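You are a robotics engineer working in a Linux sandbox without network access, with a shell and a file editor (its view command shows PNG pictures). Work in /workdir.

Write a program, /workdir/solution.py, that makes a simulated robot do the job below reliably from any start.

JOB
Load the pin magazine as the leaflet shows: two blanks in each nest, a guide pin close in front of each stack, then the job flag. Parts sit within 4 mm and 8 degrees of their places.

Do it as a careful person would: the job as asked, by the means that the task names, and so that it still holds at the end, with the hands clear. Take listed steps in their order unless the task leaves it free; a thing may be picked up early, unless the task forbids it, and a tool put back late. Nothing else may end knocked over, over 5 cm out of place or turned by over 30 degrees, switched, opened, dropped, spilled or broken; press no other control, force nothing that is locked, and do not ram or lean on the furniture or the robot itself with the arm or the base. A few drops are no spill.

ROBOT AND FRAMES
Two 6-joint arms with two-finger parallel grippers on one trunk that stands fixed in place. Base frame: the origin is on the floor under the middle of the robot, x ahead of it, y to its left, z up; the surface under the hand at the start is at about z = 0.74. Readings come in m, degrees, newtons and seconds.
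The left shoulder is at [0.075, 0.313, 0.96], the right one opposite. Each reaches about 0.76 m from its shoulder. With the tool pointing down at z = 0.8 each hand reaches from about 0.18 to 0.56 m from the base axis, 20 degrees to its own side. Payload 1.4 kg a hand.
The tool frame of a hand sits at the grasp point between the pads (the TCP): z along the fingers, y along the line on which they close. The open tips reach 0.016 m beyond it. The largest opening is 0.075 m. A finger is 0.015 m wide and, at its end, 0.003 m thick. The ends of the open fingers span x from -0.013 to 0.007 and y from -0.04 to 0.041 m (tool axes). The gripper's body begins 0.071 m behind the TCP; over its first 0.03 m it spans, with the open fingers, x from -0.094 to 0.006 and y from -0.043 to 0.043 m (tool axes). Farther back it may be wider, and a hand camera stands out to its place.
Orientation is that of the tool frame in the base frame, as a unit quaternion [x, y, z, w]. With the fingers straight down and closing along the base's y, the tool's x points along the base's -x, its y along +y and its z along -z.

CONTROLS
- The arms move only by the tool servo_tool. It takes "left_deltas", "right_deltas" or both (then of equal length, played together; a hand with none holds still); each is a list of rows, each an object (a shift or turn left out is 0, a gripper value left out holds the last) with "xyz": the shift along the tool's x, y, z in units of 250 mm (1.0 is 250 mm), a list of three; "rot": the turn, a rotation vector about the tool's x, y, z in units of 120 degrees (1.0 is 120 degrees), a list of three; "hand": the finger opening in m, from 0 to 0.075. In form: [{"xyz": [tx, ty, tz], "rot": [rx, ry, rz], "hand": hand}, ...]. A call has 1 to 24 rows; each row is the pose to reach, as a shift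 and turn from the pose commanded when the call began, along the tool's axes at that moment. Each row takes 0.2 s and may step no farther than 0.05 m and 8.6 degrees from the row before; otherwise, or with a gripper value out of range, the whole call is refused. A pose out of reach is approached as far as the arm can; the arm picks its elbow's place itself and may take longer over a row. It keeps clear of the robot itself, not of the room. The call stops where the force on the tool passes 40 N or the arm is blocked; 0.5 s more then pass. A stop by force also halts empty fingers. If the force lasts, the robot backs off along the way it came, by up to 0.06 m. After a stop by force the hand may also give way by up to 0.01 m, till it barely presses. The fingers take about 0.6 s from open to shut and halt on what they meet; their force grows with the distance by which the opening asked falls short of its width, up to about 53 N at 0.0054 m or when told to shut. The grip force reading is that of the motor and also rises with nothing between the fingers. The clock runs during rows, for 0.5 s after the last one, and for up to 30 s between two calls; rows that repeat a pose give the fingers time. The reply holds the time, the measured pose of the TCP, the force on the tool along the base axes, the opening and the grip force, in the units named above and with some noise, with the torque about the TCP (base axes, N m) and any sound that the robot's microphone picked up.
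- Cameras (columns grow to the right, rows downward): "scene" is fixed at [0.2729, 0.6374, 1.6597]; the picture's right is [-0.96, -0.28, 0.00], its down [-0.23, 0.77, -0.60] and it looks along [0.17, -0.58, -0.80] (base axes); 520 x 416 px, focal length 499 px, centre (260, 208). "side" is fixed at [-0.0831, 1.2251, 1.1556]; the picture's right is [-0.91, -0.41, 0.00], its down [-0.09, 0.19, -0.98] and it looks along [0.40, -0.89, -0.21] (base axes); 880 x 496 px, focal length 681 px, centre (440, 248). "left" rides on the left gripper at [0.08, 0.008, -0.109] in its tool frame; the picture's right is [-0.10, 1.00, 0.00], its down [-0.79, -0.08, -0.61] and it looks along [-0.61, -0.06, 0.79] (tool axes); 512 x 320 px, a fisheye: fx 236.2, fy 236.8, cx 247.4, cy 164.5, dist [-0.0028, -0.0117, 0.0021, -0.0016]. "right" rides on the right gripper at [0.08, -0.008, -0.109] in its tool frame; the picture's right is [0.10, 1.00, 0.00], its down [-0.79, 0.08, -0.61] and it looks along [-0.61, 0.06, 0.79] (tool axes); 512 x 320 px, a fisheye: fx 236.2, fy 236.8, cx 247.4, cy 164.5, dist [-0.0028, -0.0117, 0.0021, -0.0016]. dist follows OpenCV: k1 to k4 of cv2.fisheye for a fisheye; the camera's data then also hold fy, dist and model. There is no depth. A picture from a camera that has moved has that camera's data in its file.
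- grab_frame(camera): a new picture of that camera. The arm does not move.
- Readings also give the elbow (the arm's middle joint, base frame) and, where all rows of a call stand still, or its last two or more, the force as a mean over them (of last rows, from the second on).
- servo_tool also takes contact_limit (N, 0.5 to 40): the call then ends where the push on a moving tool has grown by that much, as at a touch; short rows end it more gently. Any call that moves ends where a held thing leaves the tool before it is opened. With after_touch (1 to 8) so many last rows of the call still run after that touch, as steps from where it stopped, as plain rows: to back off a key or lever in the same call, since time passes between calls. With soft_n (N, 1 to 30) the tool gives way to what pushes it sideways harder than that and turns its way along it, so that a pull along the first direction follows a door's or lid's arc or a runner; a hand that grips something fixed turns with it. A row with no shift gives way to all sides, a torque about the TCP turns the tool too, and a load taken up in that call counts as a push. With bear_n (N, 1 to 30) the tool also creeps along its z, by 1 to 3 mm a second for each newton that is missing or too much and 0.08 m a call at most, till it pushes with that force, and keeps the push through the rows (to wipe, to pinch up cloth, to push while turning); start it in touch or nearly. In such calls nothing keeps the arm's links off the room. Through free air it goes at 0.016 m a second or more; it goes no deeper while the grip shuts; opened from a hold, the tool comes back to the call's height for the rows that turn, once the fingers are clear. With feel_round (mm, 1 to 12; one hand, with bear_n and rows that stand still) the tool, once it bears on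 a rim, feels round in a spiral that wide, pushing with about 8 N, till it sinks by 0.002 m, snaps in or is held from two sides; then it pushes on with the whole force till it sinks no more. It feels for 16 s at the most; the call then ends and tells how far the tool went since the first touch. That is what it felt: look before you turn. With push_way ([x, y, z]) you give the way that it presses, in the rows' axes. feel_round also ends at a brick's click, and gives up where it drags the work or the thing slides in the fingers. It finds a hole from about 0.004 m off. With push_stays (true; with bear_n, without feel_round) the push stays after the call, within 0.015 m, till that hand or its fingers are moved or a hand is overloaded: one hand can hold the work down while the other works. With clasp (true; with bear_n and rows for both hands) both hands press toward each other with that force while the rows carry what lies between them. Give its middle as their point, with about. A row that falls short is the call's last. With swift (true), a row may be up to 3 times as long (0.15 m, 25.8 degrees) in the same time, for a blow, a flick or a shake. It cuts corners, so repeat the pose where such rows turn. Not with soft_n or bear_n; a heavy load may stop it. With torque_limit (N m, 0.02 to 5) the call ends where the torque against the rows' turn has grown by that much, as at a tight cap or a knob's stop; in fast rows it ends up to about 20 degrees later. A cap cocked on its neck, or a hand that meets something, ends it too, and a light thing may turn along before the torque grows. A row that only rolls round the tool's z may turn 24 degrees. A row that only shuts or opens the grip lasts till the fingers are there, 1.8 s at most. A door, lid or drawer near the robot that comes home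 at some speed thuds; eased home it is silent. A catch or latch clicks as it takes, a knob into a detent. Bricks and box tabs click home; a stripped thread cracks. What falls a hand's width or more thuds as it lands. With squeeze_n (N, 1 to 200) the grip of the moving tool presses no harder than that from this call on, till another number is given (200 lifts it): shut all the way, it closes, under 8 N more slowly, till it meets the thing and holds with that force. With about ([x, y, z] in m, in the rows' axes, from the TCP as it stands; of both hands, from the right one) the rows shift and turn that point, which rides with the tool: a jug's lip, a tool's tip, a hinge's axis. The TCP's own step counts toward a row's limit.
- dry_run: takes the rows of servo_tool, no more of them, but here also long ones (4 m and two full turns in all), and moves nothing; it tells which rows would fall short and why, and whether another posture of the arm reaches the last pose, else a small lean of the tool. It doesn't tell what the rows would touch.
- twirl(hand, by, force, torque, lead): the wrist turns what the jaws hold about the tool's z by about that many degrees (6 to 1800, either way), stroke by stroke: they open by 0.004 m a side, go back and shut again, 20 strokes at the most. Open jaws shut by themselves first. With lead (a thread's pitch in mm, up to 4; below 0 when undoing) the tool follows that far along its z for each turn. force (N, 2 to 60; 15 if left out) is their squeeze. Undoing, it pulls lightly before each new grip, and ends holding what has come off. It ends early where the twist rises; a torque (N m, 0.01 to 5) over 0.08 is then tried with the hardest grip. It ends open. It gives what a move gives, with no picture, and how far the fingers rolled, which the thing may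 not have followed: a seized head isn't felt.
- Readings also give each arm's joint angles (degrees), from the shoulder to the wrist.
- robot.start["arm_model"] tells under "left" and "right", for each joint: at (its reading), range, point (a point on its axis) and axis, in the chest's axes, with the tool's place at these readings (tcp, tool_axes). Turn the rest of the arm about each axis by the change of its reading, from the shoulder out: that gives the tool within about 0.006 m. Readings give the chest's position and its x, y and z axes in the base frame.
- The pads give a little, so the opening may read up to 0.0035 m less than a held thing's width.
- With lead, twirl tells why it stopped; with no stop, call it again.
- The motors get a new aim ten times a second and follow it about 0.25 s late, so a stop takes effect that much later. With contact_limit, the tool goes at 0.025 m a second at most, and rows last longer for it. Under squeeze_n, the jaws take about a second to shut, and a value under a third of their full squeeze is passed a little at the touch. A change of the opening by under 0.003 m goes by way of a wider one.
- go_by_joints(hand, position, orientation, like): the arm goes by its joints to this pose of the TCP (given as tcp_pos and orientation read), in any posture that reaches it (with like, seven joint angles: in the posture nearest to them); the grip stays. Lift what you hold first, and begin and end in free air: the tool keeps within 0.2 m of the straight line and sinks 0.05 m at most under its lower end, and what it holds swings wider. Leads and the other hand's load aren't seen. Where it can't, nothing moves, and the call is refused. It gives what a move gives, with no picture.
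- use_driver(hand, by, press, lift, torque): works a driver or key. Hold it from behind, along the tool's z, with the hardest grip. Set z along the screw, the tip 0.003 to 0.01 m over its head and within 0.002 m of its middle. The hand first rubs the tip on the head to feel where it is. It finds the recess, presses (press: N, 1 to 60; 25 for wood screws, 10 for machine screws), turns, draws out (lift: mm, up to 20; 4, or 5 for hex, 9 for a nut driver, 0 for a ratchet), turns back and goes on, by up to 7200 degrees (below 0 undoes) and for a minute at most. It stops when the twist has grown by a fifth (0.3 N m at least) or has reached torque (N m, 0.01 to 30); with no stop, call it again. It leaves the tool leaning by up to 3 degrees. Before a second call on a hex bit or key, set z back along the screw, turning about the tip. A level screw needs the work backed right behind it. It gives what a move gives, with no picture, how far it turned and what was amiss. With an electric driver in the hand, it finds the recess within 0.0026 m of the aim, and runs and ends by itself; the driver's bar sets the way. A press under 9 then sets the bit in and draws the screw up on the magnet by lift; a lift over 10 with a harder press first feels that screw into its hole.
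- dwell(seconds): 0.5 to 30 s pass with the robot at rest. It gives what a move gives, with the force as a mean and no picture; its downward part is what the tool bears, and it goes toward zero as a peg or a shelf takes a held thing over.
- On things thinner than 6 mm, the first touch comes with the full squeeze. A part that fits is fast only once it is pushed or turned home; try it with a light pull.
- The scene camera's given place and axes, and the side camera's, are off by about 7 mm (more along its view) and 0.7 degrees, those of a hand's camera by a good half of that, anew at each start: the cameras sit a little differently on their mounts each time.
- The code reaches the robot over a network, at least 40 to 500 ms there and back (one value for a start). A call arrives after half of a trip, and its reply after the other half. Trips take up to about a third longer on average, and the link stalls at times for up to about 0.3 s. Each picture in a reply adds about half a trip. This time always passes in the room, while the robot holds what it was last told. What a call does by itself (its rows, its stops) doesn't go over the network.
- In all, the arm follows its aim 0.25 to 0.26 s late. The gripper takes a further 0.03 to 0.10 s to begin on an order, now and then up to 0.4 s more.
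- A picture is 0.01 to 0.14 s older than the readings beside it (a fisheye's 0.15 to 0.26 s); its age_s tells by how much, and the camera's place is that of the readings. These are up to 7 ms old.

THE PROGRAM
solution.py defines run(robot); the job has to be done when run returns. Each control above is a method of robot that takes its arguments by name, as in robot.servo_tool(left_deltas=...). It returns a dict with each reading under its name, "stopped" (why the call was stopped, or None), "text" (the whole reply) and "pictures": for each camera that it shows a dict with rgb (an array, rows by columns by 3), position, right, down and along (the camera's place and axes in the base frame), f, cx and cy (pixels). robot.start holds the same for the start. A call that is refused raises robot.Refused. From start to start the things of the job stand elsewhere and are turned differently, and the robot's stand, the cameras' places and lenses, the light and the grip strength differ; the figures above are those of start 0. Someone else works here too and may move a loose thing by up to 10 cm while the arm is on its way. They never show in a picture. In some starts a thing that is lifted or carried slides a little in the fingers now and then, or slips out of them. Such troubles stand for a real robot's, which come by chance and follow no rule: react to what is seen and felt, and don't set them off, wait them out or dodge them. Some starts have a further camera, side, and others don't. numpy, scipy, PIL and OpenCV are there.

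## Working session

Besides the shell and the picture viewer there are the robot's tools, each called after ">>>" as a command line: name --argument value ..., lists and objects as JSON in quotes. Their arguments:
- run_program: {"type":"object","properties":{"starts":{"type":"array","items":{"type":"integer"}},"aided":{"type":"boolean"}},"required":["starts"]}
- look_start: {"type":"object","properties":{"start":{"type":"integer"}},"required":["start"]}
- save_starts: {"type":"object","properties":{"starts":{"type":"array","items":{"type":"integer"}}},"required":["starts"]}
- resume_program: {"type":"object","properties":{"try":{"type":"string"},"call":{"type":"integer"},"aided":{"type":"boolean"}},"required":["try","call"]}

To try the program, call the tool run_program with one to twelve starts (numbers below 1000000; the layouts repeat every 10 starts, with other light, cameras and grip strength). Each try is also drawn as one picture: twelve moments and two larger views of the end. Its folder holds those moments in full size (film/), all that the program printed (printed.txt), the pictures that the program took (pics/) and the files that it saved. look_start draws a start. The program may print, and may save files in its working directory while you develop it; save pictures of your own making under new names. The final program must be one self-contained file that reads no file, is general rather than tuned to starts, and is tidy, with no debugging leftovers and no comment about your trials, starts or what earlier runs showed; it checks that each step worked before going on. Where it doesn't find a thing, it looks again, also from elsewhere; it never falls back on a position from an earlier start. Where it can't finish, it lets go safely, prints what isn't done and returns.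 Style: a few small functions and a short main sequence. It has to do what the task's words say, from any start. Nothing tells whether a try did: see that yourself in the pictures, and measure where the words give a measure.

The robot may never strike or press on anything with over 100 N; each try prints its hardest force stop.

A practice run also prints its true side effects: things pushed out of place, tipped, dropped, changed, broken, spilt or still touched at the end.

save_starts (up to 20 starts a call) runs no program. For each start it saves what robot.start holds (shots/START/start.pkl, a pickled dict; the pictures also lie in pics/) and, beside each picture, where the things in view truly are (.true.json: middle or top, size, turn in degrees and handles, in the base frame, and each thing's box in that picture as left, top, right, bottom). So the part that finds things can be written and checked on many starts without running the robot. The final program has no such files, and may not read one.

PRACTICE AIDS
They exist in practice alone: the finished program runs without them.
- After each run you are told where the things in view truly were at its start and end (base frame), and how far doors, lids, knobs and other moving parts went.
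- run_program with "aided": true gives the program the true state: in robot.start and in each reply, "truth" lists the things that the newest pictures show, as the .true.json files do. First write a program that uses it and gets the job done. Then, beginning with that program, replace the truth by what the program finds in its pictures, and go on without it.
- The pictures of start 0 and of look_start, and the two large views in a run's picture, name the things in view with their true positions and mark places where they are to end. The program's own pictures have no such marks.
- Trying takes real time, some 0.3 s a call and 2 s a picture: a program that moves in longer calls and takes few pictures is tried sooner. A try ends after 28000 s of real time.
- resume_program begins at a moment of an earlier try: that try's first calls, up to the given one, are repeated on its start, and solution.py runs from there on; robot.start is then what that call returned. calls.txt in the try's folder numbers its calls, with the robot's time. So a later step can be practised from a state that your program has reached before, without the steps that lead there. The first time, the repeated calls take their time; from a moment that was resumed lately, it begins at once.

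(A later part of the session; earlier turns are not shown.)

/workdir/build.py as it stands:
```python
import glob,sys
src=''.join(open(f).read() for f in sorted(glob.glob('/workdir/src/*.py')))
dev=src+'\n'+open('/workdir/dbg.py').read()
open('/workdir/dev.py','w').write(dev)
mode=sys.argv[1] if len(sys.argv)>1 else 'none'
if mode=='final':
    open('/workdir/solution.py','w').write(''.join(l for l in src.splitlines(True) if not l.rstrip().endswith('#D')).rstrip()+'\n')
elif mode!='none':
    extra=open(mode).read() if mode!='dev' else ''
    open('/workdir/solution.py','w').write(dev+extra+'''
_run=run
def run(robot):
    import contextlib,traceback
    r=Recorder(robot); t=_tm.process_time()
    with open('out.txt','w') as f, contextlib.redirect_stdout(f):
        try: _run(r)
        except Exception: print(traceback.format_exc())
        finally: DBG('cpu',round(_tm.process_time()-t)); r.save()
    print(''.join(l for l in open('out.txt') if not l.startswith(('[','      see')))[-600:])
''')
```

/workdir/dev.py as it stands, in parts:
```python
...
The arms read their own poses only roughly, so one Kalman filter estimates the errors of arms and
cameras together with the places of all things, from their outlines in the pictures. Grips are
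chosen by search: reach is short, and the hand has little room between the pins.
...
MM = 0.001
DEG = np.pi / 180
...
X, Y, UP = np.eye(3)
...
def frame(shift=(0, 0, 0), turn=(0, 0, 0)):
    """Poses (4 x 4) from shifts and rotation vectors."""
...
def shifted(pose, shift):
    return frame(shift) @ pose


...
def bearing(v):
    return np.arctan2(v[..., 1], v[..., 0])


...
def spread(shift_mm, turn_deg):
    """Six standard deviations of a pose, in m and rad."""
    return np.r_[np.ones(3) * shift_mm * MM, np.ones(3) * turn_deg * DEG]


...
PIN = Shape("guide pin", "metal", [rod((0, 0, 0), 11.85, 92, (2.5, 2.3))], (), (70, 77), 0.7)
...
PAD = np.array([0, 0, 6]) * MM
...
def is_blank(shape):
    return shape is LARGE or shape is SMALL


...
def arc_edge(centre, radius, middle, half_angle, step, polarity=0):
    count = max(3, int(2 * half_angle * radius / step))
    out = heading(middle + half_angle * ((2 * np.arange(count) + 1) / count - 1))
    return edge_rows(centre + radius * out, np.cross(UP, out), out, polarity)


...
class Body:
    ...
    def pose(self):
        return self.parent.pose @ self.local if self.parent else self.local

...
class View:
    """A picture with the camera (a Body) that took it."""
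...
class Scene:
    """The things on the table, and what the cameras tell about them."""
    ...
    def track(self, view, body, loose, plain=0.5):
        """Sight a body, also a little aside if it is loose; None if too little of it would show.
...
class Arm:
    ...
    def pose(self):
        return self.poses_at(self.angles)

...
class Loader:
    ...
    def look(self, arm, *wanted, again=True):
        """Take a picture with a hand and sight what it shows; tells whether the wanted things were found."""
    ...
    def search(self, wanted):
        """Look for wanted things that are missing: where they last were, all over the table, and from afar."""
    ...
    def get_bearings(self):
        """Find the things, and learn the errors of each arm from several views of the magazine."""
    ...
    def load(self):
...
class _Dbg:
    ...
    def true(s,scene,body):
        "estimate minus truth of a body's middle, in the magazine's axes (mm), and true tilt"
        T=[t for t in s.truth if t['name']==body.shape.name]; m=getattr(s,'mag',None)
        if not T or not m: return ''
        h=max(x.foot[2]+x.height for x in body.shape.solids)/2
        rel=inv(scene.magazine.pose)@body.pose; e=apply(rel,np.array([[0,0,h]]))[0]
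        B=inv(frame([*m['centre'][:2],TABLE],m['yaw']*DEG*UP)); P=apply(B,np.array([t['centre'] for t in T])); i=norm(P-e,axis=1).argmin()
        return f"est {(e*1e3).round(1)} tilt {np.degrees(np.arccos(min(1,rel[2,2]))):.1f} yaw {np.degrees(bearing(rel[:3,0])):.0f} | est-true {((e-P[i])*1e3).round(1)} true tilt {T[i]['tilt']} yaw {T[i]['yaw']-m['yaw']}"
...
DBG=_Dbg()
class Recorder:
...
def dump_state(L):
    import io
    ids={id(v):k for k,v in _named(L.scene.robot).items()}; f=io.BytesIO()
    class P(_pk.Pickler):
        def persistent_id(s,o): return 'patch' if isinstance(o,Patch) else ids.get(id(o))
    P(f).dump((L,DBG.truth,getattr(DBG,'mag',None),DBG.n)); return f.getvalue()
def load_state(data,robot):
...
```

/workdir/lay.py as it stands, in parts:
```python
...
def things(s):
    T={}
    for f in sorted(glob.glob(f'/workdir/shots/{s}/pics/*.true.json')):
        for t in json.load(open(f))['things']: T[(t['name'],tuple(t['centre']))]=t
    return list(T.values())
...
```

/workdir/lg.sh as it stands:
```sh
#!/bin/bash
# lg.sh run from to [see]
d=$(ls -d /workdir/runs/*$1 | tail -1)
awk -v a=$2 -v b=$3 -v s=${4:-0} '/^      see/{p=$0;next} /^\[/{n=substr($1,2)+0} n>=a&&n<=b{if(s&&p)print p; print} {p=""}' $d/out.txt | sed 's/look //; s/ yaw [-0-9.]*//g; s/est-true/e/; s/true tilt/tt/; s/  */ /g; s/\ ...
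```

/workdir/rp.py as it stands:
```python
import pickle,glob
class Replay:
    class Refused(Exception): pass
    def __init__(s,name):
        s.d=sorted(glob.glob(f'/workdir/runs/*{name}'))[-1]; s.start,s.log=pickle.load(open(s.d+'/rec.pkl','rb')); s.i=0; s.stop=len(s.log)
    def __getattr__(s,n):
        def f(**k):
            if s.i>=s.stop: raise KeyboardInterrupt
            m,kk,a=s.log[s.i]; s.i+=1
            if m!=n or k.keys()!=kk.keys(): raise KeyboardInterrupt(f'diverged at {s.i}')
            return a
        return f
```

```bash
cd /workdir && cat > t36.py <<'E'
import glob,re
for f in sorted(glob.glob('runs/0[23]*/out.txt')):
    held=False; p=''
    for l in open(f):
        if l.startswith('      see'): p=l; continue
        if ' closed ' in l: held=True; k=0
        if ' MOVE ' in l: held=False; mv=l.split()[0]+' '.join(l.split()[2:7])
        if held and ' look ' in l:
            k+=1
            t=[x for x in p.split()[1:] if not x.startswith(('(','ma','ra'))]
            if t and ('!' in t[0] or 'RISE' in t[0]) and k<8: print(f.split('/')[1],mv[:30],k,l.split()[0],' '.join(t[:3]),re.sub(r' +',' ',l.split('|')[-1])[:40].strip())
        p=''
E
python t36.py | grep -v "pin\b" | cut -c1-170 | tail -60
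```

```text
030_start67 [240]the upper blank of nest 4 [268] la!0.79/1.2/100 la!0.79/1.4/100 la0.80/1.2/100 est-true [ 1.6 4.9 -1.5] true tilt 8 ya
030_start68 [170]the lower blank of nest 2 [184] sm!0.73/1.1/60 sm!0.81/0.6/59 sm0.75/1.2/60 est-true [0. 1. 1.1] true tilt 1 yaw 32
030_start68 [479]the upper blank of nest 1 [537] la!0.63/1.8/100 la!0.73/2.0/100 la0.65/1.8/100 est-true [-0.9 2.9 0.6] true tilt 0 yaw
030_start68 [479]the upper blank of nest 2 [540] la!0.74/0.6/100 la!0.85/1.1/100 la0.71/0.6/100 est-true [-0.6 3. 0.6] true tilt 1 yaw
030_start68 [479]the upper blank of nest 3 [545] la!0.79/0.9/102 la!0.83/0.7/102 la0.79/0.9/102 est-true [-0.1 0.8 -0. ] true tilt 0 ya
030_start68 [598]the upper blank of nest 7 [659] sm!0.76/0.2/72 sm!0.76/0.2/72 sm0.76/0.2/72 est-true [-0.1 0.2 -0. ] true tilt 0 ya
030_start68 [659]the upper blank of nest 4 [685] sm!0.73/0.3/33 sm!0.73/0.2/33 sm0.76/0.3/33 est-true [-1. -0.3 -0. ] true tilt 0 ya
030_start69 [79]the lower blank of nest 2 [96] sm!0.77/1.1/78 sm!0.82/1.0/80 sm0.78/1.0/78 est-true [ 0.2 -0.1 -0.4] true tilt 0 y
030_start69 [79]the lower blank of nest 3 [97] sm!0.79/0.7/78 sm!0.77/1.1/82 sm0.78/0.6/78 est-true [ 0. -0.3 -0.8] true tilt 0 ya
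030_start69 [176]the upper blank of nest 2 [194] la!0.79/0.4/96 la!0.82/0.5/96 la0.81/0.4/96 est-true [-0.1 -0. 0.1] true tilt 8 yaw
030_start69 [229]the upper blank of nest 3 [254] sm!0.71/0.7/82 sm!0.70/0.8/84 sm0.70/0.7/82 est-true [ 0.2 1. -0.5] true tilt 1 yaw
031_start62 [250]the upper blank of nest 3 [271] sm!0.79/0.2/48 sm!0.88/0.4/48 sm0.79/0.2/48 est-true [ 0.6 -0.1 -0.3] true tilt 0 y
031_start62 [424]the job flag left 0.1 4 [447] jo!0.77/0.5/77 jo!0.76/0.4/75 jo0.77/0.5/77 est-true [ 0.1 -0.1 -0.1] true tilt 0 y
031_start62 [424]the job flag left 0.1 5 [449] jo!0.79/0.2/67 jo!0.81/0.2/67 jo0.81/0.2/67 est-true [-0.1 0.2 -0.2] true tilt 0 ya
031_start68 [266]the upper blank of nest 4 [292] sm!0.79/0.2/72 sm!0.78/0.2/72 sm0.78/0.3/72 est-true [-0.8 0. -0. ] true tilt 0 yaw
031_start68 [292]the upper blank of nest 3 [312] sm!0.76/0.2/41 sm!0.76/0.1/41 sm0.76/0.1/41 est-true [-0.7 -0.3 0.1] true tilt 0 ya
031_start72 [420]the job flag left 0.1 4 [441] jo!0.79/0.6/77 jo!0.82/0.6/79 jo0.81/0.6/77 est-true [-0. -0.3 -0.1] true tilt 0 ya
031_start73 [127]the lower blank of nest 4 [154] sm!0.74/0.3/73 sm!0.73/0.2/74 sm0.73/0.3/74 est-true [-1.3 1.2 -0. ] true tilt 0 ya
031_start73 [174]the lower blank of nest 3 [195] sm!0.79/0.4/82 sm!0.78/0.9/80 sm0.79/0.4/82 est-true [ 0.3 -0.6 0. ] true tilt 7 ya
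031_start73 [174]the lower blank of nest 4 [200] sm!0.72/1.4/76 sm!0.74/1.2/76 sm0.76/1.4/76 est-true [-0.7 2.8 -0. ] true tilt 0 ya
031_start73 [200]the lower blank of nest 1 [216] sm!0.69/1.4/80 sm!0.78/1.3/86 sm0.70/1.4/80 est-true [0.3 1.3 0.3] true tilt 1 yaw
031_start73 [200]the lower blank of nest 2 [218] sm!0.62/0.9/80 sm!0.73/0.7/60 sm0.61/0.9/80 est-true [-0.2 0.5 -0.9] true tilt 0 ya
031_start73 [200]the lower blank of nest 3 [223] sm!0.71/1.0/75 sm!0.72/0.8/75 sm0.71/1.0/75 est-true [ 0.2 2.7 -0. ] true tilt 0 ya
031_start73 [223]the lower blank of nest 1 [238] sm!0.62/0.4/78 sm!0.76/0.7/83 sm0.62/0.5/78 est-true [0.7 0.8 0.3] true tilt 1 yaw
031_start73 [223]the lower blank of nest 2 [243] sm!0.64/1.0/72 sm!0.60/0.8/73 sm0.60/1.0/73 est-true [-1.6 0.9 -0. ] true tilt 0 ya
031_start73 [243]the lower blank of nest 1 [258] sm!0.63/0.8/78 sm!0.65/0.9/86 sm0.64/0.7/78 est-true [ 0. 0.6 -0.9] true tilt 0 yaw
031_start73 [292]the upper blank of nest 4 [320] la!0.74/0.8/96 la!0.65/1.6/94 la0.75/0.8/96 est-true [-0.4 0.8 -0. ] true tilt 0 ya
031_start73 [320]the upper blank of nest 3 [339] sm!0.78/1.1/80 sm!0.77/0.5/82 sm0.76/1.1/80 est-true [-0.6 1.1 0. ] true tilt 1 yaw
031_start73 [344]the upper blank of nest 4 [373] sm!0.75/2.0/76 sm!0.75/1.5/84 sm0.75/2.0/76 est-true [-3.8 -0.1 -0. ] true tilt 0 y
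031_start73 [373]the upper blank of nest 1 [394] sm!0.65/1.0/80 sm!0.66/0.6/71 sm0.66/1.0/80 est-true [-0.2 -0.2 -0.9] true tilt 1 y
031_start73 [373]the upper blank of nest 2 [399] sm!0.71/2.5/83 sm!0.76/1.9/86 sm0.71/2.6/83 est-true [-3.9 -5.8 -0. ] true tilt 0 y
031_start74 [97]the lower blank of nest 1 [112] sm!0.73/0.5/83 sm!0.67/1.0/83 sm0.76/0.5/83 est-true [0. 0.7 0.1] true tilt 0 yaw 6
031_start75 [54]the lower blank of nest 2 [70] la!0.79/0.7/96 la!0.91/1.1/96 la0.81/0.7/96 est-true [-0.5 -0.4 -0.3] true tilt 0 y
031_start75 [78]the lower blank of nest 1 [95] sm!0.55/1.5/82 sm0.82/0.4/83 la1.00/0.4/64 est-true [-0.3 0.3 0.5] true tilt 0 yaw
031_start75 [152]the upper blank of nest 1 [168] la!0.78/1.2/96 la!0.70/1.2/96 la0.77/1.2/96 est-true [-0.1 -0.7 0.3] true tilt 1 ya
031_start75 [179]the upper blank of nest 3 [201] sm!0.78/0.4/83 sm!0.81/0.5/79 sm0.77/0.4/83 est-true [-0.6 -0.4 -0.5] true tilt 1 y
031_start75 [353]the job flag left 0.3 5 [382] jo!0.71/0.5/49 jo!0.72/0.7/50 jo0.73/0.6/49 est-true [ 0.8 -0.5 -0.9] true tilt 0 y
031_start77 [49]the lower blank of nest 1 [67] la!0.78/0.3/94 la!0.81/0.3/94 la0.82/0.3/94 est-true [-0.8 1. -0.7] true tilt 1 yaw
031_start77 [49]the lower blank of nest 3 [78] la!0.45/0.8/22 est-true [ 0.5 0.8 -0.3] true tilt 0 ya
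031_start77 [49]the lower blank of nest 4 [79] la!0.50/0.7/22 est-true [ 0.4 0.8 -0.2] true tilt 0 ya
031_start77 [93]the lower blank of nest 4 [122] sm!0.68/1.2/71 sm!0.69/0.8/71 sm0.69/1.2/71 est-true [-2.5 1.7 -0. ] true tilt 0 ya
031_start77 [122]the lower blank of nest 3 [145] sm!0.79/1.4/76 sm!0.78/0.9/76 sm0.79/1.4/76 est-true [-0.1 0.5 -0. ] true tilt 0 ya
031_start77 [168]the lower blank of nest 2 [192] sm!0.55/0.6/71 sm!0.55/0.4/71 la0.97/0.2/78 est-true [-0.9 2.4 -0. ] true tilt 0 ya
031_start77 [168]the lower blank of nest 3 [193] sm!0.56/0.7/72 sm!0.58/0.5/72 la0.97/0.2/78 est-true [-0.9 2.4 -0. ] true tilt 0 ya
031_start77 [193]the lower blank of nest 2 [208] sm!0.79/0.7/78 sm!0.91/1.2/78 sm0.81/0.7/78 est-true [0.7 3.6 0.3] true tilt 7 yaw
031_start77 [333]the upper blank of nest 4 [360] sm!0.79/1.1/70 sm!0.81/0.7/70 sm0.77/1.1/70 est-true [-2. 3. -0.] true tilt 0 yaw -
031_start77 [360]the upper blank of nest 2 [383] sm!0.75/0.8/72 sm!0.76/0.5/72 sm0.76/0.8/72 est-true [-2.2 1.9 -0. ] true tilt 0 ya
031_start77 [409]the upper blank of nest 2 [426] sm!0.79/0.5/78 sm!0.87/1.0/78 sm0.79/0.5/78 est-true [ 0.2 0.3 -0.4] true tilt 7 ya
031_start78 [83]the lower blank of nest 1 [100] sm!0.79/0.5/84 sm!0.81/0.2/86 sm0.79/0.5/84 est-true [-0.8 -1.2 0.3] true tilt 0 ya
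031_start78 [83]the lower blank of nest 2 [102] sm!0.73/0.5/84 sm!0.77/0.6/84 sm0.73/0.5/84 est-true [-0.5 -0.7 0. ] true tilt 0 ya
031_start78 [83]the lower blank of nest 3 [106] sm!0.68/0.5/84 sm0.89/1.0/84 la0.79/0.6/94 est-true [-0.4 0.5 0.9] true tilt 1 yaw
031_start78 [111]the lower blank of nest 2 [128] sm!0.73/0.3/62 sm!0.74/0.2/62 sm0.76/0.3/62 est-true [-0.9 0.1 0.6] true tilt 0 yaw
031_start78 [193]the upper blank of nest 2 [212] la!0.46/0.5/102 la0.71/4.4/105 la0.63/0.2/76 est-true [-1.4 3.1 29.6] true tilt 1 ya
031_start78 [193]the upper blank of nest 3 [222] la!0.51/1.3/105 la0.76/1.4/104 la0.73/0.7/85 est-true [-1.4 5. 29.2] true tilt 1 yaw
031_start78 [193]the upper blank of nest 4 [231] la!0.36/1.0/104 la!0.57/2.1/96 la0.70/0.5/87 est-true [-0.8 3.4 29. ] true tilt 1 ya
031_start78 [193]the upper blank of nest 5 [232] la!0.31/1.0/104 la!0.48/1.3/96 la0.70/0.5/87 est-true [-0.7 3. 29.2] true tilt 1 yaw
031_start78 [193]the upper blank of nest 6 [241] la!0.39/0.5/104 la!0.53/1.6/94 la0.72/0.6/86 est-true [-0.1 4.4 28.9] true tilt 1 ya
031_start78 [193]the upper blank of nest 7 [242] la!0.38/0.7/104 la!0.60/1.6/94 la0.71/0.5/86 est-true [-0. 4.3 29.1] true tilt 1 yaw
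031_start78 [609]the job flag left 0.0 4 [635] jo!0.79/0.4/77 jo!0.79/0.4/78 jo0.79/0.4/77 est-true [0.5 0.6 0.3] true tilt 0 yaw
031_start78 [609]the job flag left 0.0 5 [637] jo!0.75/0.3/67 jo!0.76/0.3/66 jo0.73/0.3/67 est-true [-0.1 0.1 -0.2] true tilt 1 ya
```

```bash
cd /workdir && cat > t36.py <<'E'
import glob,re,sys
import numpy as np
for f in sorted(glob.glob(f'runs/{sys.argv[1]}*/out.txt')):
    held=False; p=''; last=None; mv=''
    for l in open(f):
        if l.startswith('      see'): p=l; continue
        if ' closed ' in l: held=True; k=0
        if ' MOVE ' in l: held=False; mv=l.split()[0]+' '.join(l.split()[3:8])
        m=re.search(r'est-true \[(.*?)\]',l)
        if ' look ' in l and m and mv:
            e=np.array(m.group(1).split(),float)
            t=[x for x in p.split()[1:] if not x.startswith(('(','ma','ra'))]
            s=float(re.search(r'\d\.\d\d',t[0]).group(0)) if t and not t[0].startswith('R') else 1
            if held and (np.linalg.norm(e)>5 or s<.55 and '!' not in t[1:2][0:1].__str__()) and last!=mv:
                print(f.split('/')[1],mv[:30],l.split()[0],' '.join(t[:3]),e); last=mv
        p=''
E
python t36.py '0[23][0-8]' | cut -c1-150 | tail -40
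```

```text
025_start24 [29]guide pin of nest 4 [148] gu!0.69/2.3/54 gu!0.71/1.4/52 gu0.69/2.4/54 [ -0.5 -15.9   3.7]
026_start30 [77]lower blank of nest 2 [96] sm!0.53/1.4/83 sm!0.48/4.8/82 la1.00/0.3/62 [-0.9 -9.6  6.4]
028_start35 [160]guide pin of nest 2 [183] gu!0.53/0.4/43 gu0.97/0.5/33 jo0.89/0.7/28 [ 58.7  49.4 -27. ]
030_start63 [307]guide pin of nest 4 [319] gu0.95/0.4/95 [ 4.5 -1.7  5.6]
030_start64 [250]upper blank of nest 3 [269] sm!0.50/0.6/78 sm0.72/0.5/82 sm0.80/0.3/55 [-0.4 -0.4  0.1]
030_start65 [289]guide pin of nest 4 [301] gu0.89/0.5/101 [17.4  0.8 36.3]
030_start66 [165]upper blank of nest 1 [178] la0.80/2.6/100 la!0.40/0.9/40 sm!0.43/0.4/21 [ 3.7 -2.3 -3.6]
030_start67 [146]lower blank of nest 3 [167] sm!0.76/0.5/82 sm!0.63/3.1/82 sm0.76/0.5/82 [-4.9  3.8 -2.3]
030_start67 [240]upper blank of nest 4 [255] la0.94/0.2/100 [15.   7.3 49.6]
031_start73 [373]upper blank of nest 3 [399] sm!0.71/2.5/83 sm!0.76/1.9/86 sm0.71/2.6/83 [-3.9 -5.8 -0. ]
031_start73 [437]guide pin of nest 4 [449] gu0.90/0.5/103 [ 4.2 -2.3  6.3]
031_start75 [262]guide pin of nest 4 [274] gu0.95/0.7/105 [14.   0.7 27.4]
031_start77 [49]lower blank of nest 4 [78] la!0.45/0.8/22 [ 0.5  0.8 -0.3]
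031_start77 [525]guide pin of nest 2 [553] gu!0.52/0.3/21 sm0.69/0.4/32 la0.97/1.0/62 [-0.3 -0.4 -0.1]
031_start78 [193]upper blank of nest 4 [212] la!0.46/0.5/102 la0.71/4.4/105 la0.63/0.2/76 [-1.4  3.1 29.6]
```

```bash
cd /workdir && export OMP_NUM_THREADS=1 OPENBLAS_NUM_THREADS=1; ./lg.sh 026_start30 88 108 1 200; ./lg.sh 030_start66 172 190 1 200;  ./lg.sh 030_start64 262 272 1 200; ./lg.sh 031_start75 88 98 1 200; ./lg.sh 031_start73 385 402 1 200
```

```text
[91] DROP small blank
 see ma0.93/1.5/493 ra0.97/0.5/37 sm!0.53/1.4/83 sm!0.48/4.8/82 la1.00/0.3/62 jo0.96/0.4/26 gu0.78/0.2/27 gu!0.35/0.3/17
[96] right est [-40.9 0.4 141.4] tilt 0.3 | e [-0.9 -9.6 6.4] tt 8 F [-2.3 -5.8 -2.2]
 see ma0.92/1.4/493 ra0.97/0.5/36 sm!0.55/1.3/83 sm!0.46/4.7/82 la1.00/0.2/62 jo0.96/0.3/25 gu0.81/0.3/27 gu!0.29/0.3/17
[97] right est [-40.9 0.3 141.1] tilt 0.2 | e [-0.8 -9.7 5.1] tt 8 F [-2.3 -5.8 -2.2]
 see ma0.88/1.2/760 ra1.00/0.2/22 sm!0.57/1.1/82 sm!0.63/1.9/84 la0.99/0.9/79 gu1.00/0.4/16
[99] right est [-42.4 0.9 52.8] tilt 0.3 | e [-0.5 -9.9 5.8] tt 8 F [0.2 0.1 -0.3]
 see ma0.88/1.1/760 ra0.95/0.5/22 sm!0.59/1.2/82 sm!0.69/2.0/84 la0.97/0.8/79 gu1.00/0.2/16
[100] right est [-42.4 0.9 52.7] tilt 0.2 | e [-0.5 -9.9 5.7] tt 8 F [0.2 0.1 -0.3]
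 see (1.5) (0.8) la!0.71/1.2/100 la!0.82/1.4/96 la0.71/1.2/100 la0.91/3.5/90 sm0.93/0.6/27
[173] right est [340.1 318.5 16.] tilt 0.0 | e [-0. -0.3 -0.] tt 0 F [-3.2 0.9 1.1]
[174] closed 0.049 [-4.3 0.1 1.3]
 see ma!0.76/3.3/224 ma0.76/3.3/224 ra!0.11/1.4/37 la0.80/2.6/100 la!0.40/0.9/40 sm!0.43/0.4/21 jo0.62/0.6/37 gu0.72/0.6/47
[178] right est [-126.3 -13. 134.4] tilt 1.0 | e [3.7 -2.3 -3.6] tt 2 F [-6.2 -8.8 -2.7]
 see ma!0.72/2.2/271 ma0.72/2.2/271 ra1.00/0.5/49 la0.87/1.0/107 la1.00/0.8/67 sm0.98/0.3/66 jo0.92/0.3/37 gu0.88/0.8/51 sm1.00/0.7/20
[180] right est [-131.8 -9.7 90.4] tilt 1.2 | e [0.1 -1.5 0.4] tt 1 F [-0.7 -0.8 -0.5]
 see (4.6) (1.5) (1.2) ma!0.63/4.4/299 ma0.63/4.4/299 ra1.00/0.7/45 la0.90/1.1/107 la0.73/2.4/60 sm0.99/3.8/75 sm0.93/0.8/14 jo0.95/0.4/43 gu1.00/0.9/53
[184] right est [-129.5 9.7 75.4] tilt 0.8 | e [-0.3 0.2 -0.6] tt 1 F [-2.9 -3.6 -1.7]
 see ma!0.66/2.9/254 ma0.66/2.9/254 ra1.00/1.1/36 la0.89/0.5/91 la0.67/0.7/33 sm0.98/0.3/41 jo0.89/0.9/37 gu0.93/0.7/40
[189] right est [-129.9 12.1 72.] tilt 0.0 | e [-1. 0.4 -0.] tt 0 F [6.3 7.7 -0.2]
[189] MOVE the upper blank of nest 4 right 0.1 pitch 35 spin 0 tip [-2.6 0. 12.] off [0. 0. 0.]
[262] closed 0.0348 [-0.7 -0.3 0.3]
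 see ma0.88/1.3/282 ra1.00/0.3/24 sm!0.67/1.1/78 sm!0.74/1.2/78 sm0.68/1.1/78 la0.92/0.3/72 sm0.88/0.3/33 sm0.94/0.8/52 sm0.97/0.6/34
[266] right est [42.6 -1.9 140.8] tilt 0.2 | e [-1.1 -0.3 -1.2] tt 0 F [3.5 -0.2 -1.6]
 see ma0.89/1.2/419 ra0.96/0.4/25 sm!0.50/0.5/78 sm!0.68/1.3/78 sm0.88/0.4/51 la0.88/0.5/80 sm0.68/0.2/56 la0.94/0.5/48 sm1.00/0.6/40
[268] right est [43. -2.5 82.5] tilt 0.3 | e [-0.4 -0. -1.5] tt 0 F [0.3 0. 0.2]
 see ma0.86/1.2/421 ra0.96/0.6/25 sm!0.50/0.6/78 sm0.72/0.5/82 sm0.80/0.3/55 la0.86/0.4/80 sm0.70/0.1/56 la0.94/0.6/48 sm1.00/0.5/40
[269] right est [42.9 -2.9 84.1] tilt 0.1 | e [-0.4 -0.4 0.1] tt 0 F [0.3 0. 0.2]
 see (4.7) (0.6) ma0.84/1.4/427 sm!0.73/0.3/78 sm!0.59/1.6/82 sm0.73/0.3/78 sm0.84/0.6/50 la0.84/0.9/88 sm0.88/0.9/66 la0.94/0.4/53 sm0.98/0.6/44
[272] right est [42.6 18. 74.5] tilt 0.4 | e [-0.3 -0.7 -0.5] tt 0 F [-1.6 -0.9 0.3]
 see (3.2) (3.6) (1.2) (2.2) (1.4) (1.2) ma0.91/0.4/203 sm0.89/1.0/82 la0.83/0.9/70 la!0.79/0.5/70 la!0.79/0.4/70 la0.80/0.5/70
[90] right est [220.5 -81.2 16.] tilt 0.0 | e [-0.1 -1.4 -0.] tt 0 F [2.5 1.8 0.2]
[91] closed 0.0351 [-2. -0.8 -0.5]
 see ma0.95/1.3/460 ra0.98/0.3/41 sm!0.55/1.5/82 sm0.82/0.4/83 la1.00/0.4/64 la0.88/0.5/52 gu0.77/0.1/31 gu1.00/0.6/31
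[95] right est [-42.3 -1.7 142.5] tilt 0.8 | e [-0.3 0.3 0.5] tt 0 F [-0.6 -2. -1.9]
 see ma0.92/0.8/683 ra1.00/0.2/17 sm0.90/1.1/83 la0.99/0.9/81 la0.89/0.5/62 gu1.00/0.5/15
[97] right est [-42.1 0.2 51.9] tilt 0.8 | e [-0.7 -0.6 -0.1] tt 1 F [-2. -1.4 0.2]
 see (2.3) (2.1) (1.8) (2.1) (1.1) (1.3) (0.8) ma0.85/1.5/430 ra0.89/0.6/45 sm!0.59/1.7/78 sm0.76/1.1/78 sm0.92/1.7/53 sm0.88/1.0/72 la0.66/0.4/82 sm0.96/1.3/48 la0.96/1.6/52
[386] right est [43.1 19.6 72.] tilt 0.0 | e [0.4 0.5 -0.] tt 0 F [-2.2 -1.4 1.6]
 see (4.9) (1.7) (0.9) ma0.82/1.5/441 ra0.89/0.7/45 sm0.83/0.2/78 sm0.91/1.9/54 sm0.86/0.8/72 la0.65/0.7/84 sm1.00/1.4/50 la0.98/1.3/54
[389] right est [43.2 19.8 72.] tilt 0.0 | e [0.5 0.6 -0.] tt 0 F [1.3 0.7 0.8]
[390] closed 0.0349 [-4.8 -3.5 0.7]
 see (1.7) (1.4) (0.8) ma0.88/1.5/418 ra0.87/0.7/45 sm!0.65/1.0/80 sm!0.66/0.6/71 sm0.66/1.0/80 sm0.94/1.7/53 sm0.88/1.0/72 la0.69/0.5/84 sm0.98/1.5/48 la0.98/1.5/54
[394] right est [42.7 18. 72.1] tilt 1.0 | e [-0.2 -0.2 -0.9] tt 1 F [-1.5 -0.9 -1.2]
 see ma0.96/1.1/343 ra0.91/0.7/45 sm!0.71/2.5/83 sm!0.76/1.9/86 sm0.71/2.6/83 sm1.00/0.7/37 sm0.87/1.2/69 la0.89/1.1/85 sm1.00/0.2/45 la0.88/0.8/34
[399] right est [39.7 14.4 72.] tilt 0.0 | e [-3.9 -5.8 -0.] tt 0 F [1. 1. -2.2]
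[399] MOVE the upper blank of nest 3 right 3.3 slide pitch 63 spin -10 tip [-4.8 0. 12.] off [0. -0. 0.]
```

```bash
cd /workdir && export OMP_NUM_THREADS=1 OPENBLAS_NUM_THREADS=1; python build.py none; cat > t37.py <<'E'
"collect (state, picture) pairs at every tracking of a wanted blank"
from dev import *
from rp import Replay
import dev,sys,pickle,io,contextlib
for name in sys.argv[1:]:
    r=Replay(name); R=Recorder(r); DBG.n=0; out=[]
    L=Loader(R); old=Scene.track; look=Loader.look; cur={}
    def lk(s,arm,*w,**k): cur['w']=w; cur['arm']=arm; return look(s,arm,*w,**k)
    def tr(s,view,body,loose,plain=.5):
        if body in cur.get('w',()) and is_blank(body.shape) and loose:
            out.append((DBG.n,dump_state(L),s.things.index(body),cur['arm'].side,r.log[r.i-1][2]['pictures'][cur['arm'].side]))
        return old(s,view,body,loose,plain)
    Scene.track=tr; Loader.look=lk
    try:
        with contextlib.redirect_stdout(io.StringIO()):
            L.get_bearings(); L.load()
    except KeyboardInterrupt as e: print('stop',e)
    Scene.track=old; Loader.look=look; DBG.states={}; DBG.marks={}; DBG.seen=[]
    pickle.dump(out,open(f'v/blank_{name}.pkl','wb')); print(name,len(out),r.i,flush=True)
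E
(timeout 560 python t37.py 031_start78 031_start73 031_start77 031_start74 & timeout 560 python t37.py 031_start62 031_start68 031_start75 031_start72; wait); ls -la v/blank_*
```

```text
031_start62 75 461
031_start78 99 651
031_start68 78 469
031_start75 58 395
031_start73 99 563
031_start72 75 456
031_start77 105 631
031_start74 49 191
-rw-r--r-- 1 agent agent 56484151 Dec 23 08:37 v/blank_031_start62.pkl
-rw-r--r-- 1 agent agent 58743685 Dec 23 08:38 v/blank_031_start68.pkl
-rw-r--r-- 1 agent agent 56483968 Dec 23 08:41 v/blank_031_start72.pkl
-rw-r--r-- 1 agent agent 74563112 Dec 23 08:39 v/blank_031_start73.pkl
-rw-r--r-- 1 agent agent 36900830 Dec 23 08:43 v/blank_031_start74.pkl
-rw-r--r-- 1 agent agent 43682832 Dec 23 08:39 v/blank_031_start75.pkl
-rw-r--r-- 1 agent agent 79077016 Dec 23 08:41 v/blank_031_start77.pkl
-rw-r--r-- 1 agent agent 74555505 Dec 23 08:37 v/blank_031_start78.pkl
```

```bash
cd /workdir && sed -n 40,315p src/1_geometry.py
```

```text
def turn_of(pose):
    turns = Rotation.from_matrix(pose[..., :3, :3].reshape(-1, 3, 3)).as_rotvec()
    return turns.reshape(pose.shape[:-2] + (3,))


def place_of(pose):
    return pose[..., :3, 3]


def twist_of(pose):
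    return np.concatenate([place_of(pose), turn_of(pose)], -1)


@lru_cache
def pose_of(*twist):
    return frame(twist[:3], twist[3:])


def apply(pose, points):
    return points @ np.swapaxes(pose[..., :3, :3], -1, -2) + pose[..., None, :3, 3]


def shifted(pose, shift):
    return frame(shift) @ pose


def unit(v):
    return v / (norm(v, axis=-1, keepdims=True) + 1e-12)


def level(v):
    return v * np.array([1, 1, 0])


def heading(angle):
    return np.stack([np.cos(angle), np.sin(angle), 0 * angle], -1)


def bearing(v):
    return np.arctan2(v[..., 1], v[..., 0])


def wrapped(angle):
    return (angle + np.pi) % (2 * np.pi) - np.pi


def spread(shift_mm, turn_deg):
    """Six standard deviations of a pose, in m and rad."""
    return np.r_[np.ones(3) * shift_mm * MM, np.ones(3) * turn_deg * DEG]


def hand_turn(spin, pitch):
    """The tool tipped by pitch from straight down toward the bearing spin; the jaws close level."""
    spin, pitch = np.broadcast_arrays(spin, pitch)
    return frame(turn=spin[..., None] * UP) @ frame(turn=(np.pi - pitch[..., None]) * Y)


# ---------------------------------------------------------------- shapes

# An upright box or cylinder; foot is the middle of its underside, chamfer a width and a depth.
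Solid = namedtuple("Solid", "foot half height is_round chamfer")
# Tip heights: how many mm above its foot the fingertips may be on a gripped thing, the firmer grip first.
Shape = namedtuple("Shape", "name material solids holes tip_heights weight", defaults=((), (), 0))
Seat = namedtuple("Seat", "name shape parent pose")


def box(foot, length, width, height):
    return Solid(np.array(foot) * MM, np.array([length, width]) * MM / 2, height * MM, False, None)


def rod(foot, diameter, height, chamfer):
    return Solid(np.array(foot) * MM, np.full(2, diameter * MM / 2), height * MM, True, np.array(chamfer) * MM)


# The magazine's own axes, in mm: x along its row of nests, y toward its fixed pins.
NESTS = (-129, -43, 43, 129)
PLATE, HOLE_FLOOR, BLANK_HEIGHT = 24, 6, 32
BACK_ROW, INNER_ROW, OUTER_ROW, FLAG_ROW = 36.8, -5.4, -21.4, -35
HOLE_RADIUS = 6.4 * MM
RACK_HOLES = np.array([(x, y, HOLE_FLOOR) for x, y in ((-45, -25), (0, -25), (45, -25), (-45, 25), (45, 25))]) * MM

MAGAZINE = Shape(
    "magazine", "black",
    [box((0, 0, 2), 356, 110, PLATE - 2)]
    + [rod((x + side, BACK_ROW, HOLE_FLOOR), 11.85, 92, (4, 4)) for x in NESTS for side in (-17, 17)],
    np.array([(x, y, PLATE - 0.5) for x, y in [*product(NESTS, (INNER_ROW, OUTER_ROW)), (0, FLAG_ROW)]]) * MM)
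RACK = Shape("rack", "blue", [box((0, 0, 0), 134, 94, 26)])
LARGE = Shape("large blank", "metal", [rod((0, 0, 0), 50, BLANK_HEIGHT, (1.2, 1.2))], (), (12, 20, 24), 1.7)
SMALL = Shape("small blank", "metal", [rod((0, 0, 0), 35.9, BLANK_HEIGHT, (1.2, 1.2))], (), (12, 20, 24), 0.9)
PIN = Shape("guide pin", "metal", [rod((0, 0, 0), 11.85, 92, (2.5, 2.3))], (), (70, 77), 0.7)
FLAG = Shape("job flag", "yellow", [rod((0, 0, 0), 12, 36.5, (2, 3)), box((0, 0, 36.5), 29.4, 10.8, 33)],
             (), (46, 55), 0.2)
BEAM = box((70, 0, 740), 230, 860, 142)  # the robot's own, with the room under it

# A finger in the tool's axes: at each z its thickness and the x of its slanted edge.
FINGER_Z = np.array([-55, -36, -24, -18, -10, -5, 4, 16]) * MM
FINGER_THICKNESS = np.array([23.8, 17.5, 12.3, 9.7, 7.5, 6.1, 4.75, 2.6]) * MM
FINGER_SLANT = np.array([-94, -50, -33.2, -29.5, -24.6, -21.3, -15.4, -4]) * MM
TIP = np.array([6.5, 0, 16]) * MM
TIP_CORNERS = np.array([TIP, (FINGER_SLANT[-1], 0, TIP[2])])
PAD = np.array([0, 0, 6]) * MM
WIDEST = 75 * MM


def is_blank(shape):
    return shape is LARGE or shape is SMALL


def is_lying(pose):
    return bool(pose[2, 2] < 0.6)


def in_hole(thing):
    """Whether a part, or a seat, is a pin's or the flag's in the magazine or the rack."""
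    return not is_blank(thing.shape) and thing.parent.shape is not None


def laid_down(shape):
    """The pose of a part that lies along x with its middle over the origin."""
    length, radius = shape.solids[-1].foot[2] + shape.solids[-1].height, shape.solids[0].half[0]
    return frame((-length / 2, 0, radius), np.pi / 2 * Y) @ frame(turn=np.pi / 2 * UP)


def seats_of(magazine):
    """The places to fill, in the leaflet's order."""
    nests = [(n, NESTS[n - 1], shape, row) for shape, row, numbers in
             ((LARGE, OUTER_ROW, (1, 4)), (SMALL, INNER_ROW, (2, 3))) for n in numbers]
    seats = []
    for (layer, word), (n, x, shape, _) in product(enumerate(("lower", "upper")), nests):
        y = BACK_ROW - np.sqrt((shape.solids[0].half[0] / MM + 6) ** 2 - 17 ** 2)
        seats.append((f"the {word} blank of nest {n}", shape, (x, y, PLATE + layer * BLANK_HEIGHT)))
    seats += [(f"the guide pin of nest {n}", PIN, (x, row, HOLE_FLOOR)) for n, x, _, row in nests]
    seats.append(("the job flag", FLAG, (0, FLAG_ROW, HOLE_FLOOR)))
    return [Seat(name, shape, magazine, frame(np.array(place) * MM)) for name, shape, place in seats]


def lattice(xs, ys, zs):
    return np.stack(np.meshgrid(xs, ys, zs, indexing="ij"), -1).reshape(-1, 3)


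@lru_cache
def finger_points(opening, side):
    rows = []
    for z in np.r_[16:-20:-4, -20:-56:-7] * MM:
        xs = np.linspace(np.interp(z, FINGER_Z, FINGER_SLANT), TIP[0], 4)
        ys = opening / 2 + np.linspace(0, np.interp(z, FINGER_Z, FINGER_THICKNESS), 2 + (z < -0.02))
        rows.append(lattice(xs, side * ys, [z]))
    return np.vstack(rows)


def palm_points(opening):
    half = max(opening / 2 + 26 * MM, 50 * MM)
    return lattice(np.array([-96, -40, -15, 9]) * MM, np.linspace(-half, half, 11), [-0.055, -0.07, -0.085])


@lru_cache
def hand_points(opening):
    """Points on fingers, palm, wrist and camera; the camera's lie a little outside it."""
    edge = np.array([-13, 0, 13]) * MM
    camera = apply(frame((0.087, 0, -0.118), -37 * DEG * Y), lattice(edge, 1.7 * edge, edge))
    stalk = lattice(np.arange(-0.01, 0.08, 0.01), edge, [-0.112])
    wrist = lattice([-0.01], 2 * edge, np.arange(-0.2, -0.09, 0.015))
    return np.vstack([finger_points(opening, 1), finger_points(opening, -1), palm_points(opening),
                      camera, stalk, wrist])


def solid_points(solid, rings=4):
    ring = heading(np.arange(0, 360, 22.5) * DEG)
    if not solid.is_round:
        ring /= abs(ring).max(1, keepdims=True)
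    return np.vstack([solid.foot + ring * np.r_[solid.half, 0] + z * UP for z in np.linspace(0, solid.height, rings)])


def shape_points(shape, rings=4):
    return np.vstack([solid_points(solid, rings) for solid in shape.solids])


def solid_distance(solid, points):
    """How far points lie outside a solid; below zero inside it."""
    p = points - solid.foot
    if solid.is_round:
        side = np.hypot(p[..., 0], p[..., 1]) - solid.half[0]
    else:
        over = abs(p[..., :2]) - solid.half
        side = norm(np.maximum(over, 0), axis=-1) + np.minimum(over.max(-1), 0)
    end = abs(p[..., 2] - solid.height / 2) - solid.height / 2
    return np.hypot(np.maximum(side, 0), np.maximum(end, 0)) + np.minimum(np.maximum(side, end), 0)


def solid_hides(solid, eye, points):
    """Whether the solid, a little widened, lies between the eye and each point."""
    start, ray, half = eye - solid.foot, points - eye + 1e-9, solid.half + 1.5 * MM
    slabs = np.sort([(np.r_[-half, -MM] - start) / ray, (np.r_[half, solid.height - MM] - start) / ray], 0)
    enter, leave = slabs[0].max(1), slabs[1].min(1)
    if solid.is_round:
        square, along = (ray[:, :2] ** 2).sum(1), ray[:, :2] @ start[:2]
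        root = np.sqrt(np.maximum(along ** 2 - square * (start[:2] @ start[:2] - half[0] ** 2), 0))
        enter, leave = np.maximum(enter, (-along - root) / square), np.minimum(leave, (root - along) / square)
    return (enter < leave) & (enter < 1) & (leave > 0)


# ---------------------------------------------------------------- outlines
# An outline has one row for each edge point: place, tangent, outward direction and polarity
# (1: brighter outside, -1: darker outside, 0: any change of colour).

def edge_rows(points, tangent, outward, polarity):
    return np.column_stack([*np.broadcast_arrays(points, tangent, outward), np.full(len(points), polarity)])


def line_edge(a, b, outward, step, polarity=0):
    count = max(2, int(norm(b - a) / step))
    return edge_rows(a + np.outer(np.arange(count) + 0.5, b - a) / count, unit(b - a), outward, polarity)


def arc_edge(centre, radius, middle, half_angle, step, polarity=0):
    count = max(3, int(2 * half_angle * radius / step))
    out = heading(middle + half_angle * ((2 * np.arange(count) + 1) / count - 1))
    return edge_rows(centre + radius * out, np.cross(UP, out), out, polarity)


def rod_outline(solid, eye, step, dark):
    radius, (width, depth), to_eye = solid.half[0], solid.chamfer, eye - solid.foot
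    near, facing = bearing(to_eye), np.arccos(min(radius / norm(to_eye[:2]), 0.95))
    rows = []
    for out in heading(near + np.array([-facing, facing])):
        foot = solid.foot + radius * out
        rows.append(line_edge(foot + depth * UP, foot + (solid.height - depth) * UP, out, step, dark))
    ends, top = [(0, -1), (solid.height, 1)], solid.foot + solid.height * UP
    if depth > 2 * MM and norm(eye - top) < 0.16:  # the chamfer's near edges show better than the far rim
        rows += [arc_edge(top, radius - width, near, 0.9, step), arc_edge(top - depth * UP, radius, near, 0.9, step)]
        ends, step = ends[:1], 0.7 * step
    for z, sign in ends:
        beyond = sign * (to_eye[2] - z)
        middle, half_angle = (near + np.pi, np.pi - facing) if beyond > 0 else (near, facing)
        rim = arc_edge(solid.foot + (z - sign * depth) * UP, radius, middle, 0.9 * half_angle, step)
        out = rim[:, 6:9]
        chamfer_seen = depth * (out @ to_eye - radius) + width * beyond > 0
        rim[:, :3] += (chamfer_seen != (beyond > 0))[:, None] * (sign * depth * UP - width * out)
        rim[:, 6:9] += sign * UP
        rows.append(rim)
    return np.vstack(rows)


def box_outline(solid, eye, step, dark):
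    corners = solid.foot + np.array([(-1, -1, 0), (1, -1, 0), (1, 1, 0), (-1, 1, 0)]) * np.r_[solid.half, 0]
    faces, top = np.array([-Y, X, Y, -X]), solid.height * UP
    seen = ((eye - corners) * faces).sum(1) > 0
    from_above = eye[2] > solid.foot[2] + solid.height
    rows = []
    for i, (a, b) in enumerate(zip(corners, np.roll(corners, -1, 0))):
        if seen[i]:
            rows += [line_edge(a, b, faces[i], step, dark), line_edge(a + top, b + top, faces[i], 2 * step, -dark)]
        elif from_above:
            rows.append(line_edge(a + top, b + top, faces[i], step, dark))
        if seen[i] != seen[i - 1]:
            rows.append(line_edge(a, a + top, faces[i] + faces[i - 1], step, dark))
    return np.vstack(rows)


def holes_outline(holes, step):
    rows = np.vstack([arc_edge(hole, HOLE_RADIUS, 0, np.pi, step, 1) for hole in holes])
    to_neighbour = np.sort(norm(rows[:, None, :3] - holes, axis=2), 1)[:, 1]
    return rows[to_neighbour > HOLE_RADIUS + 4.5 * MM]


def fingers_outline(opening):
    rows = []
    for side in (1, -1):
        inner = np.column_stack([FINGER_SLANT, np.full(len(FINGER_Z), side * opening / 2), FINGER_Z])
        outer = inner * [0, 1, 1] + TIP[0] * X + np.outer(side * FINGER_THICKNESS, Y)
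        inner = np.vstack([inner[2:], TIP + side * opening / 2 * Y])
        for chain, out in ((outer[1:], side * Y), (inner, -side * Y)):
            rows += [line_edge(a, b, out, 2 * MM, 1) for a, b in zip(chain, chain[1:])]
    return np.vstack(rows)
```

```bash
cd /workdir && export OMP_NUM_THREADS=1 OPENBLAS_NUM_THREADS=1; cat > t38.py <<'E'
"t38.py variant mode: tracking of blanks on saved samples"
from dev import *
import dev,sys,pickle,glob,re
class R:
    class Refused(Exception): pass
DBG.quiet=True
V=sys.argv[1].split(','); mode=sys.argv[2]
old_rod=dev.rod_outline
def rod2(solid,eye,step,dark):
    rows=old_rod(solid,eye,step,dark)
    r=solid.half[0]; top=solid.foot+solid.height*UP; to=eye-top
    if r>.01 and to[2]>.15*norm(to):
        k={'rim0':0,'rim5':.5,'rim1':1}[[v for v in V if v.startswith('rim')][0]]
        a=arc_edge(top-k*solid.chamfer[1]*UP,r-(1-k)*solid.chamfer[0],bearing(to),1.1,step,-1 if 'pol' in V else 0)
        rows=np.vstack([rows,a])
    return rows
if any(v.startswith('rim') for v in V): dev.rod_outline=rod2
old_adopt=Scene.adopt; old_loose=dev.looseness
if 'multi' in V:
    def loose(t,p): return spread((1.5,.4,2.5),(.5,4,.5)) if isinstance(t.parent,Arm) and t.shape is not PIN else old_loose(t,p)
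    dev.looseness=loose
    def adopt(s,view,body,guesses,least):
        if isinstance(body.parent,Arm): guesses=[(body.parent,shifted(body.local,-d*MM*body.parent.pose[2,:3])) for d in (10,5,0)]
        return old_adopt(s,view,body,guesses,least)
    Scene.adopt=adopt
def err(sc,b):
    m=re.search(r'est-true \[(.*?)\]',DBG.true(sc,b)); return np.array(m.group(1).split(),float) if m else np.full(3,99.)
rng=np.random.default_rng(1); E={}
for f in sorted(glob.glob('v/blank_*.pkl')):
    for n,st,i,side,pic in pickle.load(open(f,'rb')):
        if '78' in f and 212<n<362: continue
        L=load_state(st,R); sc=L.scene; b=sc.things[i]; arm=sc.arms[side=='right']
        kind='held' if b.parent is arm else 'mag' if b.parent is sc.magazine else 'table'
        if mode=='slip' and kind!='held': continue
        v=View(pic,arm.camera,arm.opening); e0=err(sc,b)
        d,a=rng.uniform(3,9),rng.normal(0,3)
        if norm(e0)>(2.5 if mode=='slip' else 12): continue
        if mode=='slip': b.home=shifted(frame(PAD,a*DEG*Y)@frame(-PAD)@b.home,d*MM*arm.pose[2,:3])
        DBG.line=[]; ok=sc.track(v,b,True); e=err(sc,b); DBG.marks={}; DBG.seen=[]
        E.setdefault(kind,[]).append((norm(e),bool(ok),*e))
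        if len(sys.argv)>3 and norm(e)>4: print(f[-6:-4],n,kind,ok,e0,e,' '.join(DBG.line))
for k,x in E.items():
    x=np.array(x); print(V,k,len(x),'found %.2f'%x[:,1].mean(),'err pct 50/90/98',np.percentile(x[:,0],[50,90,98]).round(1),'>3:',(x[:,0]>3).sum(),'found&>4:',((x[:,0]>4)&(x[:,1]>0)).sum(),'bias',np.median(x[:,2:],0))
E
(python t38.py base plain; python t38.py base slip; python t38.py multi slip;  python t38.py multi,rim0,pol slip )> v/o1 & (python t38.py rim0,pol plain; python t38.py rim5 plain; python t38.py rim0,pol slip) > v/o2; wait; cat v/o1 v/o2
```

```text
['base'] table 243 found 0.98 err pct 50/90/98 [2.1 3.3 4.4] >3: 42 found&>4: 9 bias [ 0.4 -0.1  0. ]
['base'] held 245 found 0.99 err pct 50/90/98 [0.9 1.6 2.9] >3: 5 found&>4: 2 bias [-0.1  0.1  0.1]
['base'] mag 123 found 0.95 err pct 50/90/98 [1.2 3.1 4.5] >3: 15 found&>4: 4 bias [-0.2  0.5  0. ]
['base'] held 233 found 0.90 err pct 50/90/98 [1.2 3.9 8.4] >3: 30 found&>4: 3 bias [0.  0.  0.4]
['multi'] held 233 found 0.95 err pct 50/90/98 [1.1 2.3 7.7] >3: 12 found&>4: 0 bias [0.  0.  0.3]
['multi', 'rim0', 'pol'] held 233 found 0.96 err pct 50/90/98 [1.2 2.3 5.9] >3: 15 found&>4: 1 bias [0.  0.2 0.3]
['rim0', 'pol'] table 243 found 0.98 err pct 50/90/98 [2.2 3.2 4.9] >3: 41 found&>4: 11 bias [ 0.4 -0.2  0. ]
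['rim0', 'pol'] held 245 found 0.99 err pct 50/90/98 [1.  1.7 2.8] >3: 4 found&>4: 1 bias [-0.1  0.2  0.1]
['rim0', 'pol'] mag 123 found 0.91 err pct 50/90/98 [1.2 3.1 4.5] >3: 14 found&>4: 4 bias [-0.1  0.6  0. ]
['rim5'] table 243 found 0.98 err pct 50/90/98 [2.2 3.3 4.4] >3: 45 found&>4: 10 bias [ 0.4 -0.1  0. ]
['rim5'] held 245 found 0.99 err pct 50/90/98 [0.9 1.7 2.8] >3: 4 found&>4: 1 bias [0.  0.  0.2]
['rim5'] mag 123 found 0.94 err pct 50/90/98 [1.3 3.1 4.5] >3: 15 found&>4: 4 bias [-0.2  0.5  0. ]
['rim0', 'pol'] held 233 found 0.92 err pct 50/90/98 [1.2 3.2 7.7] >3: 25 found&>4: 1 bias [0.  0.2 0.3]
```

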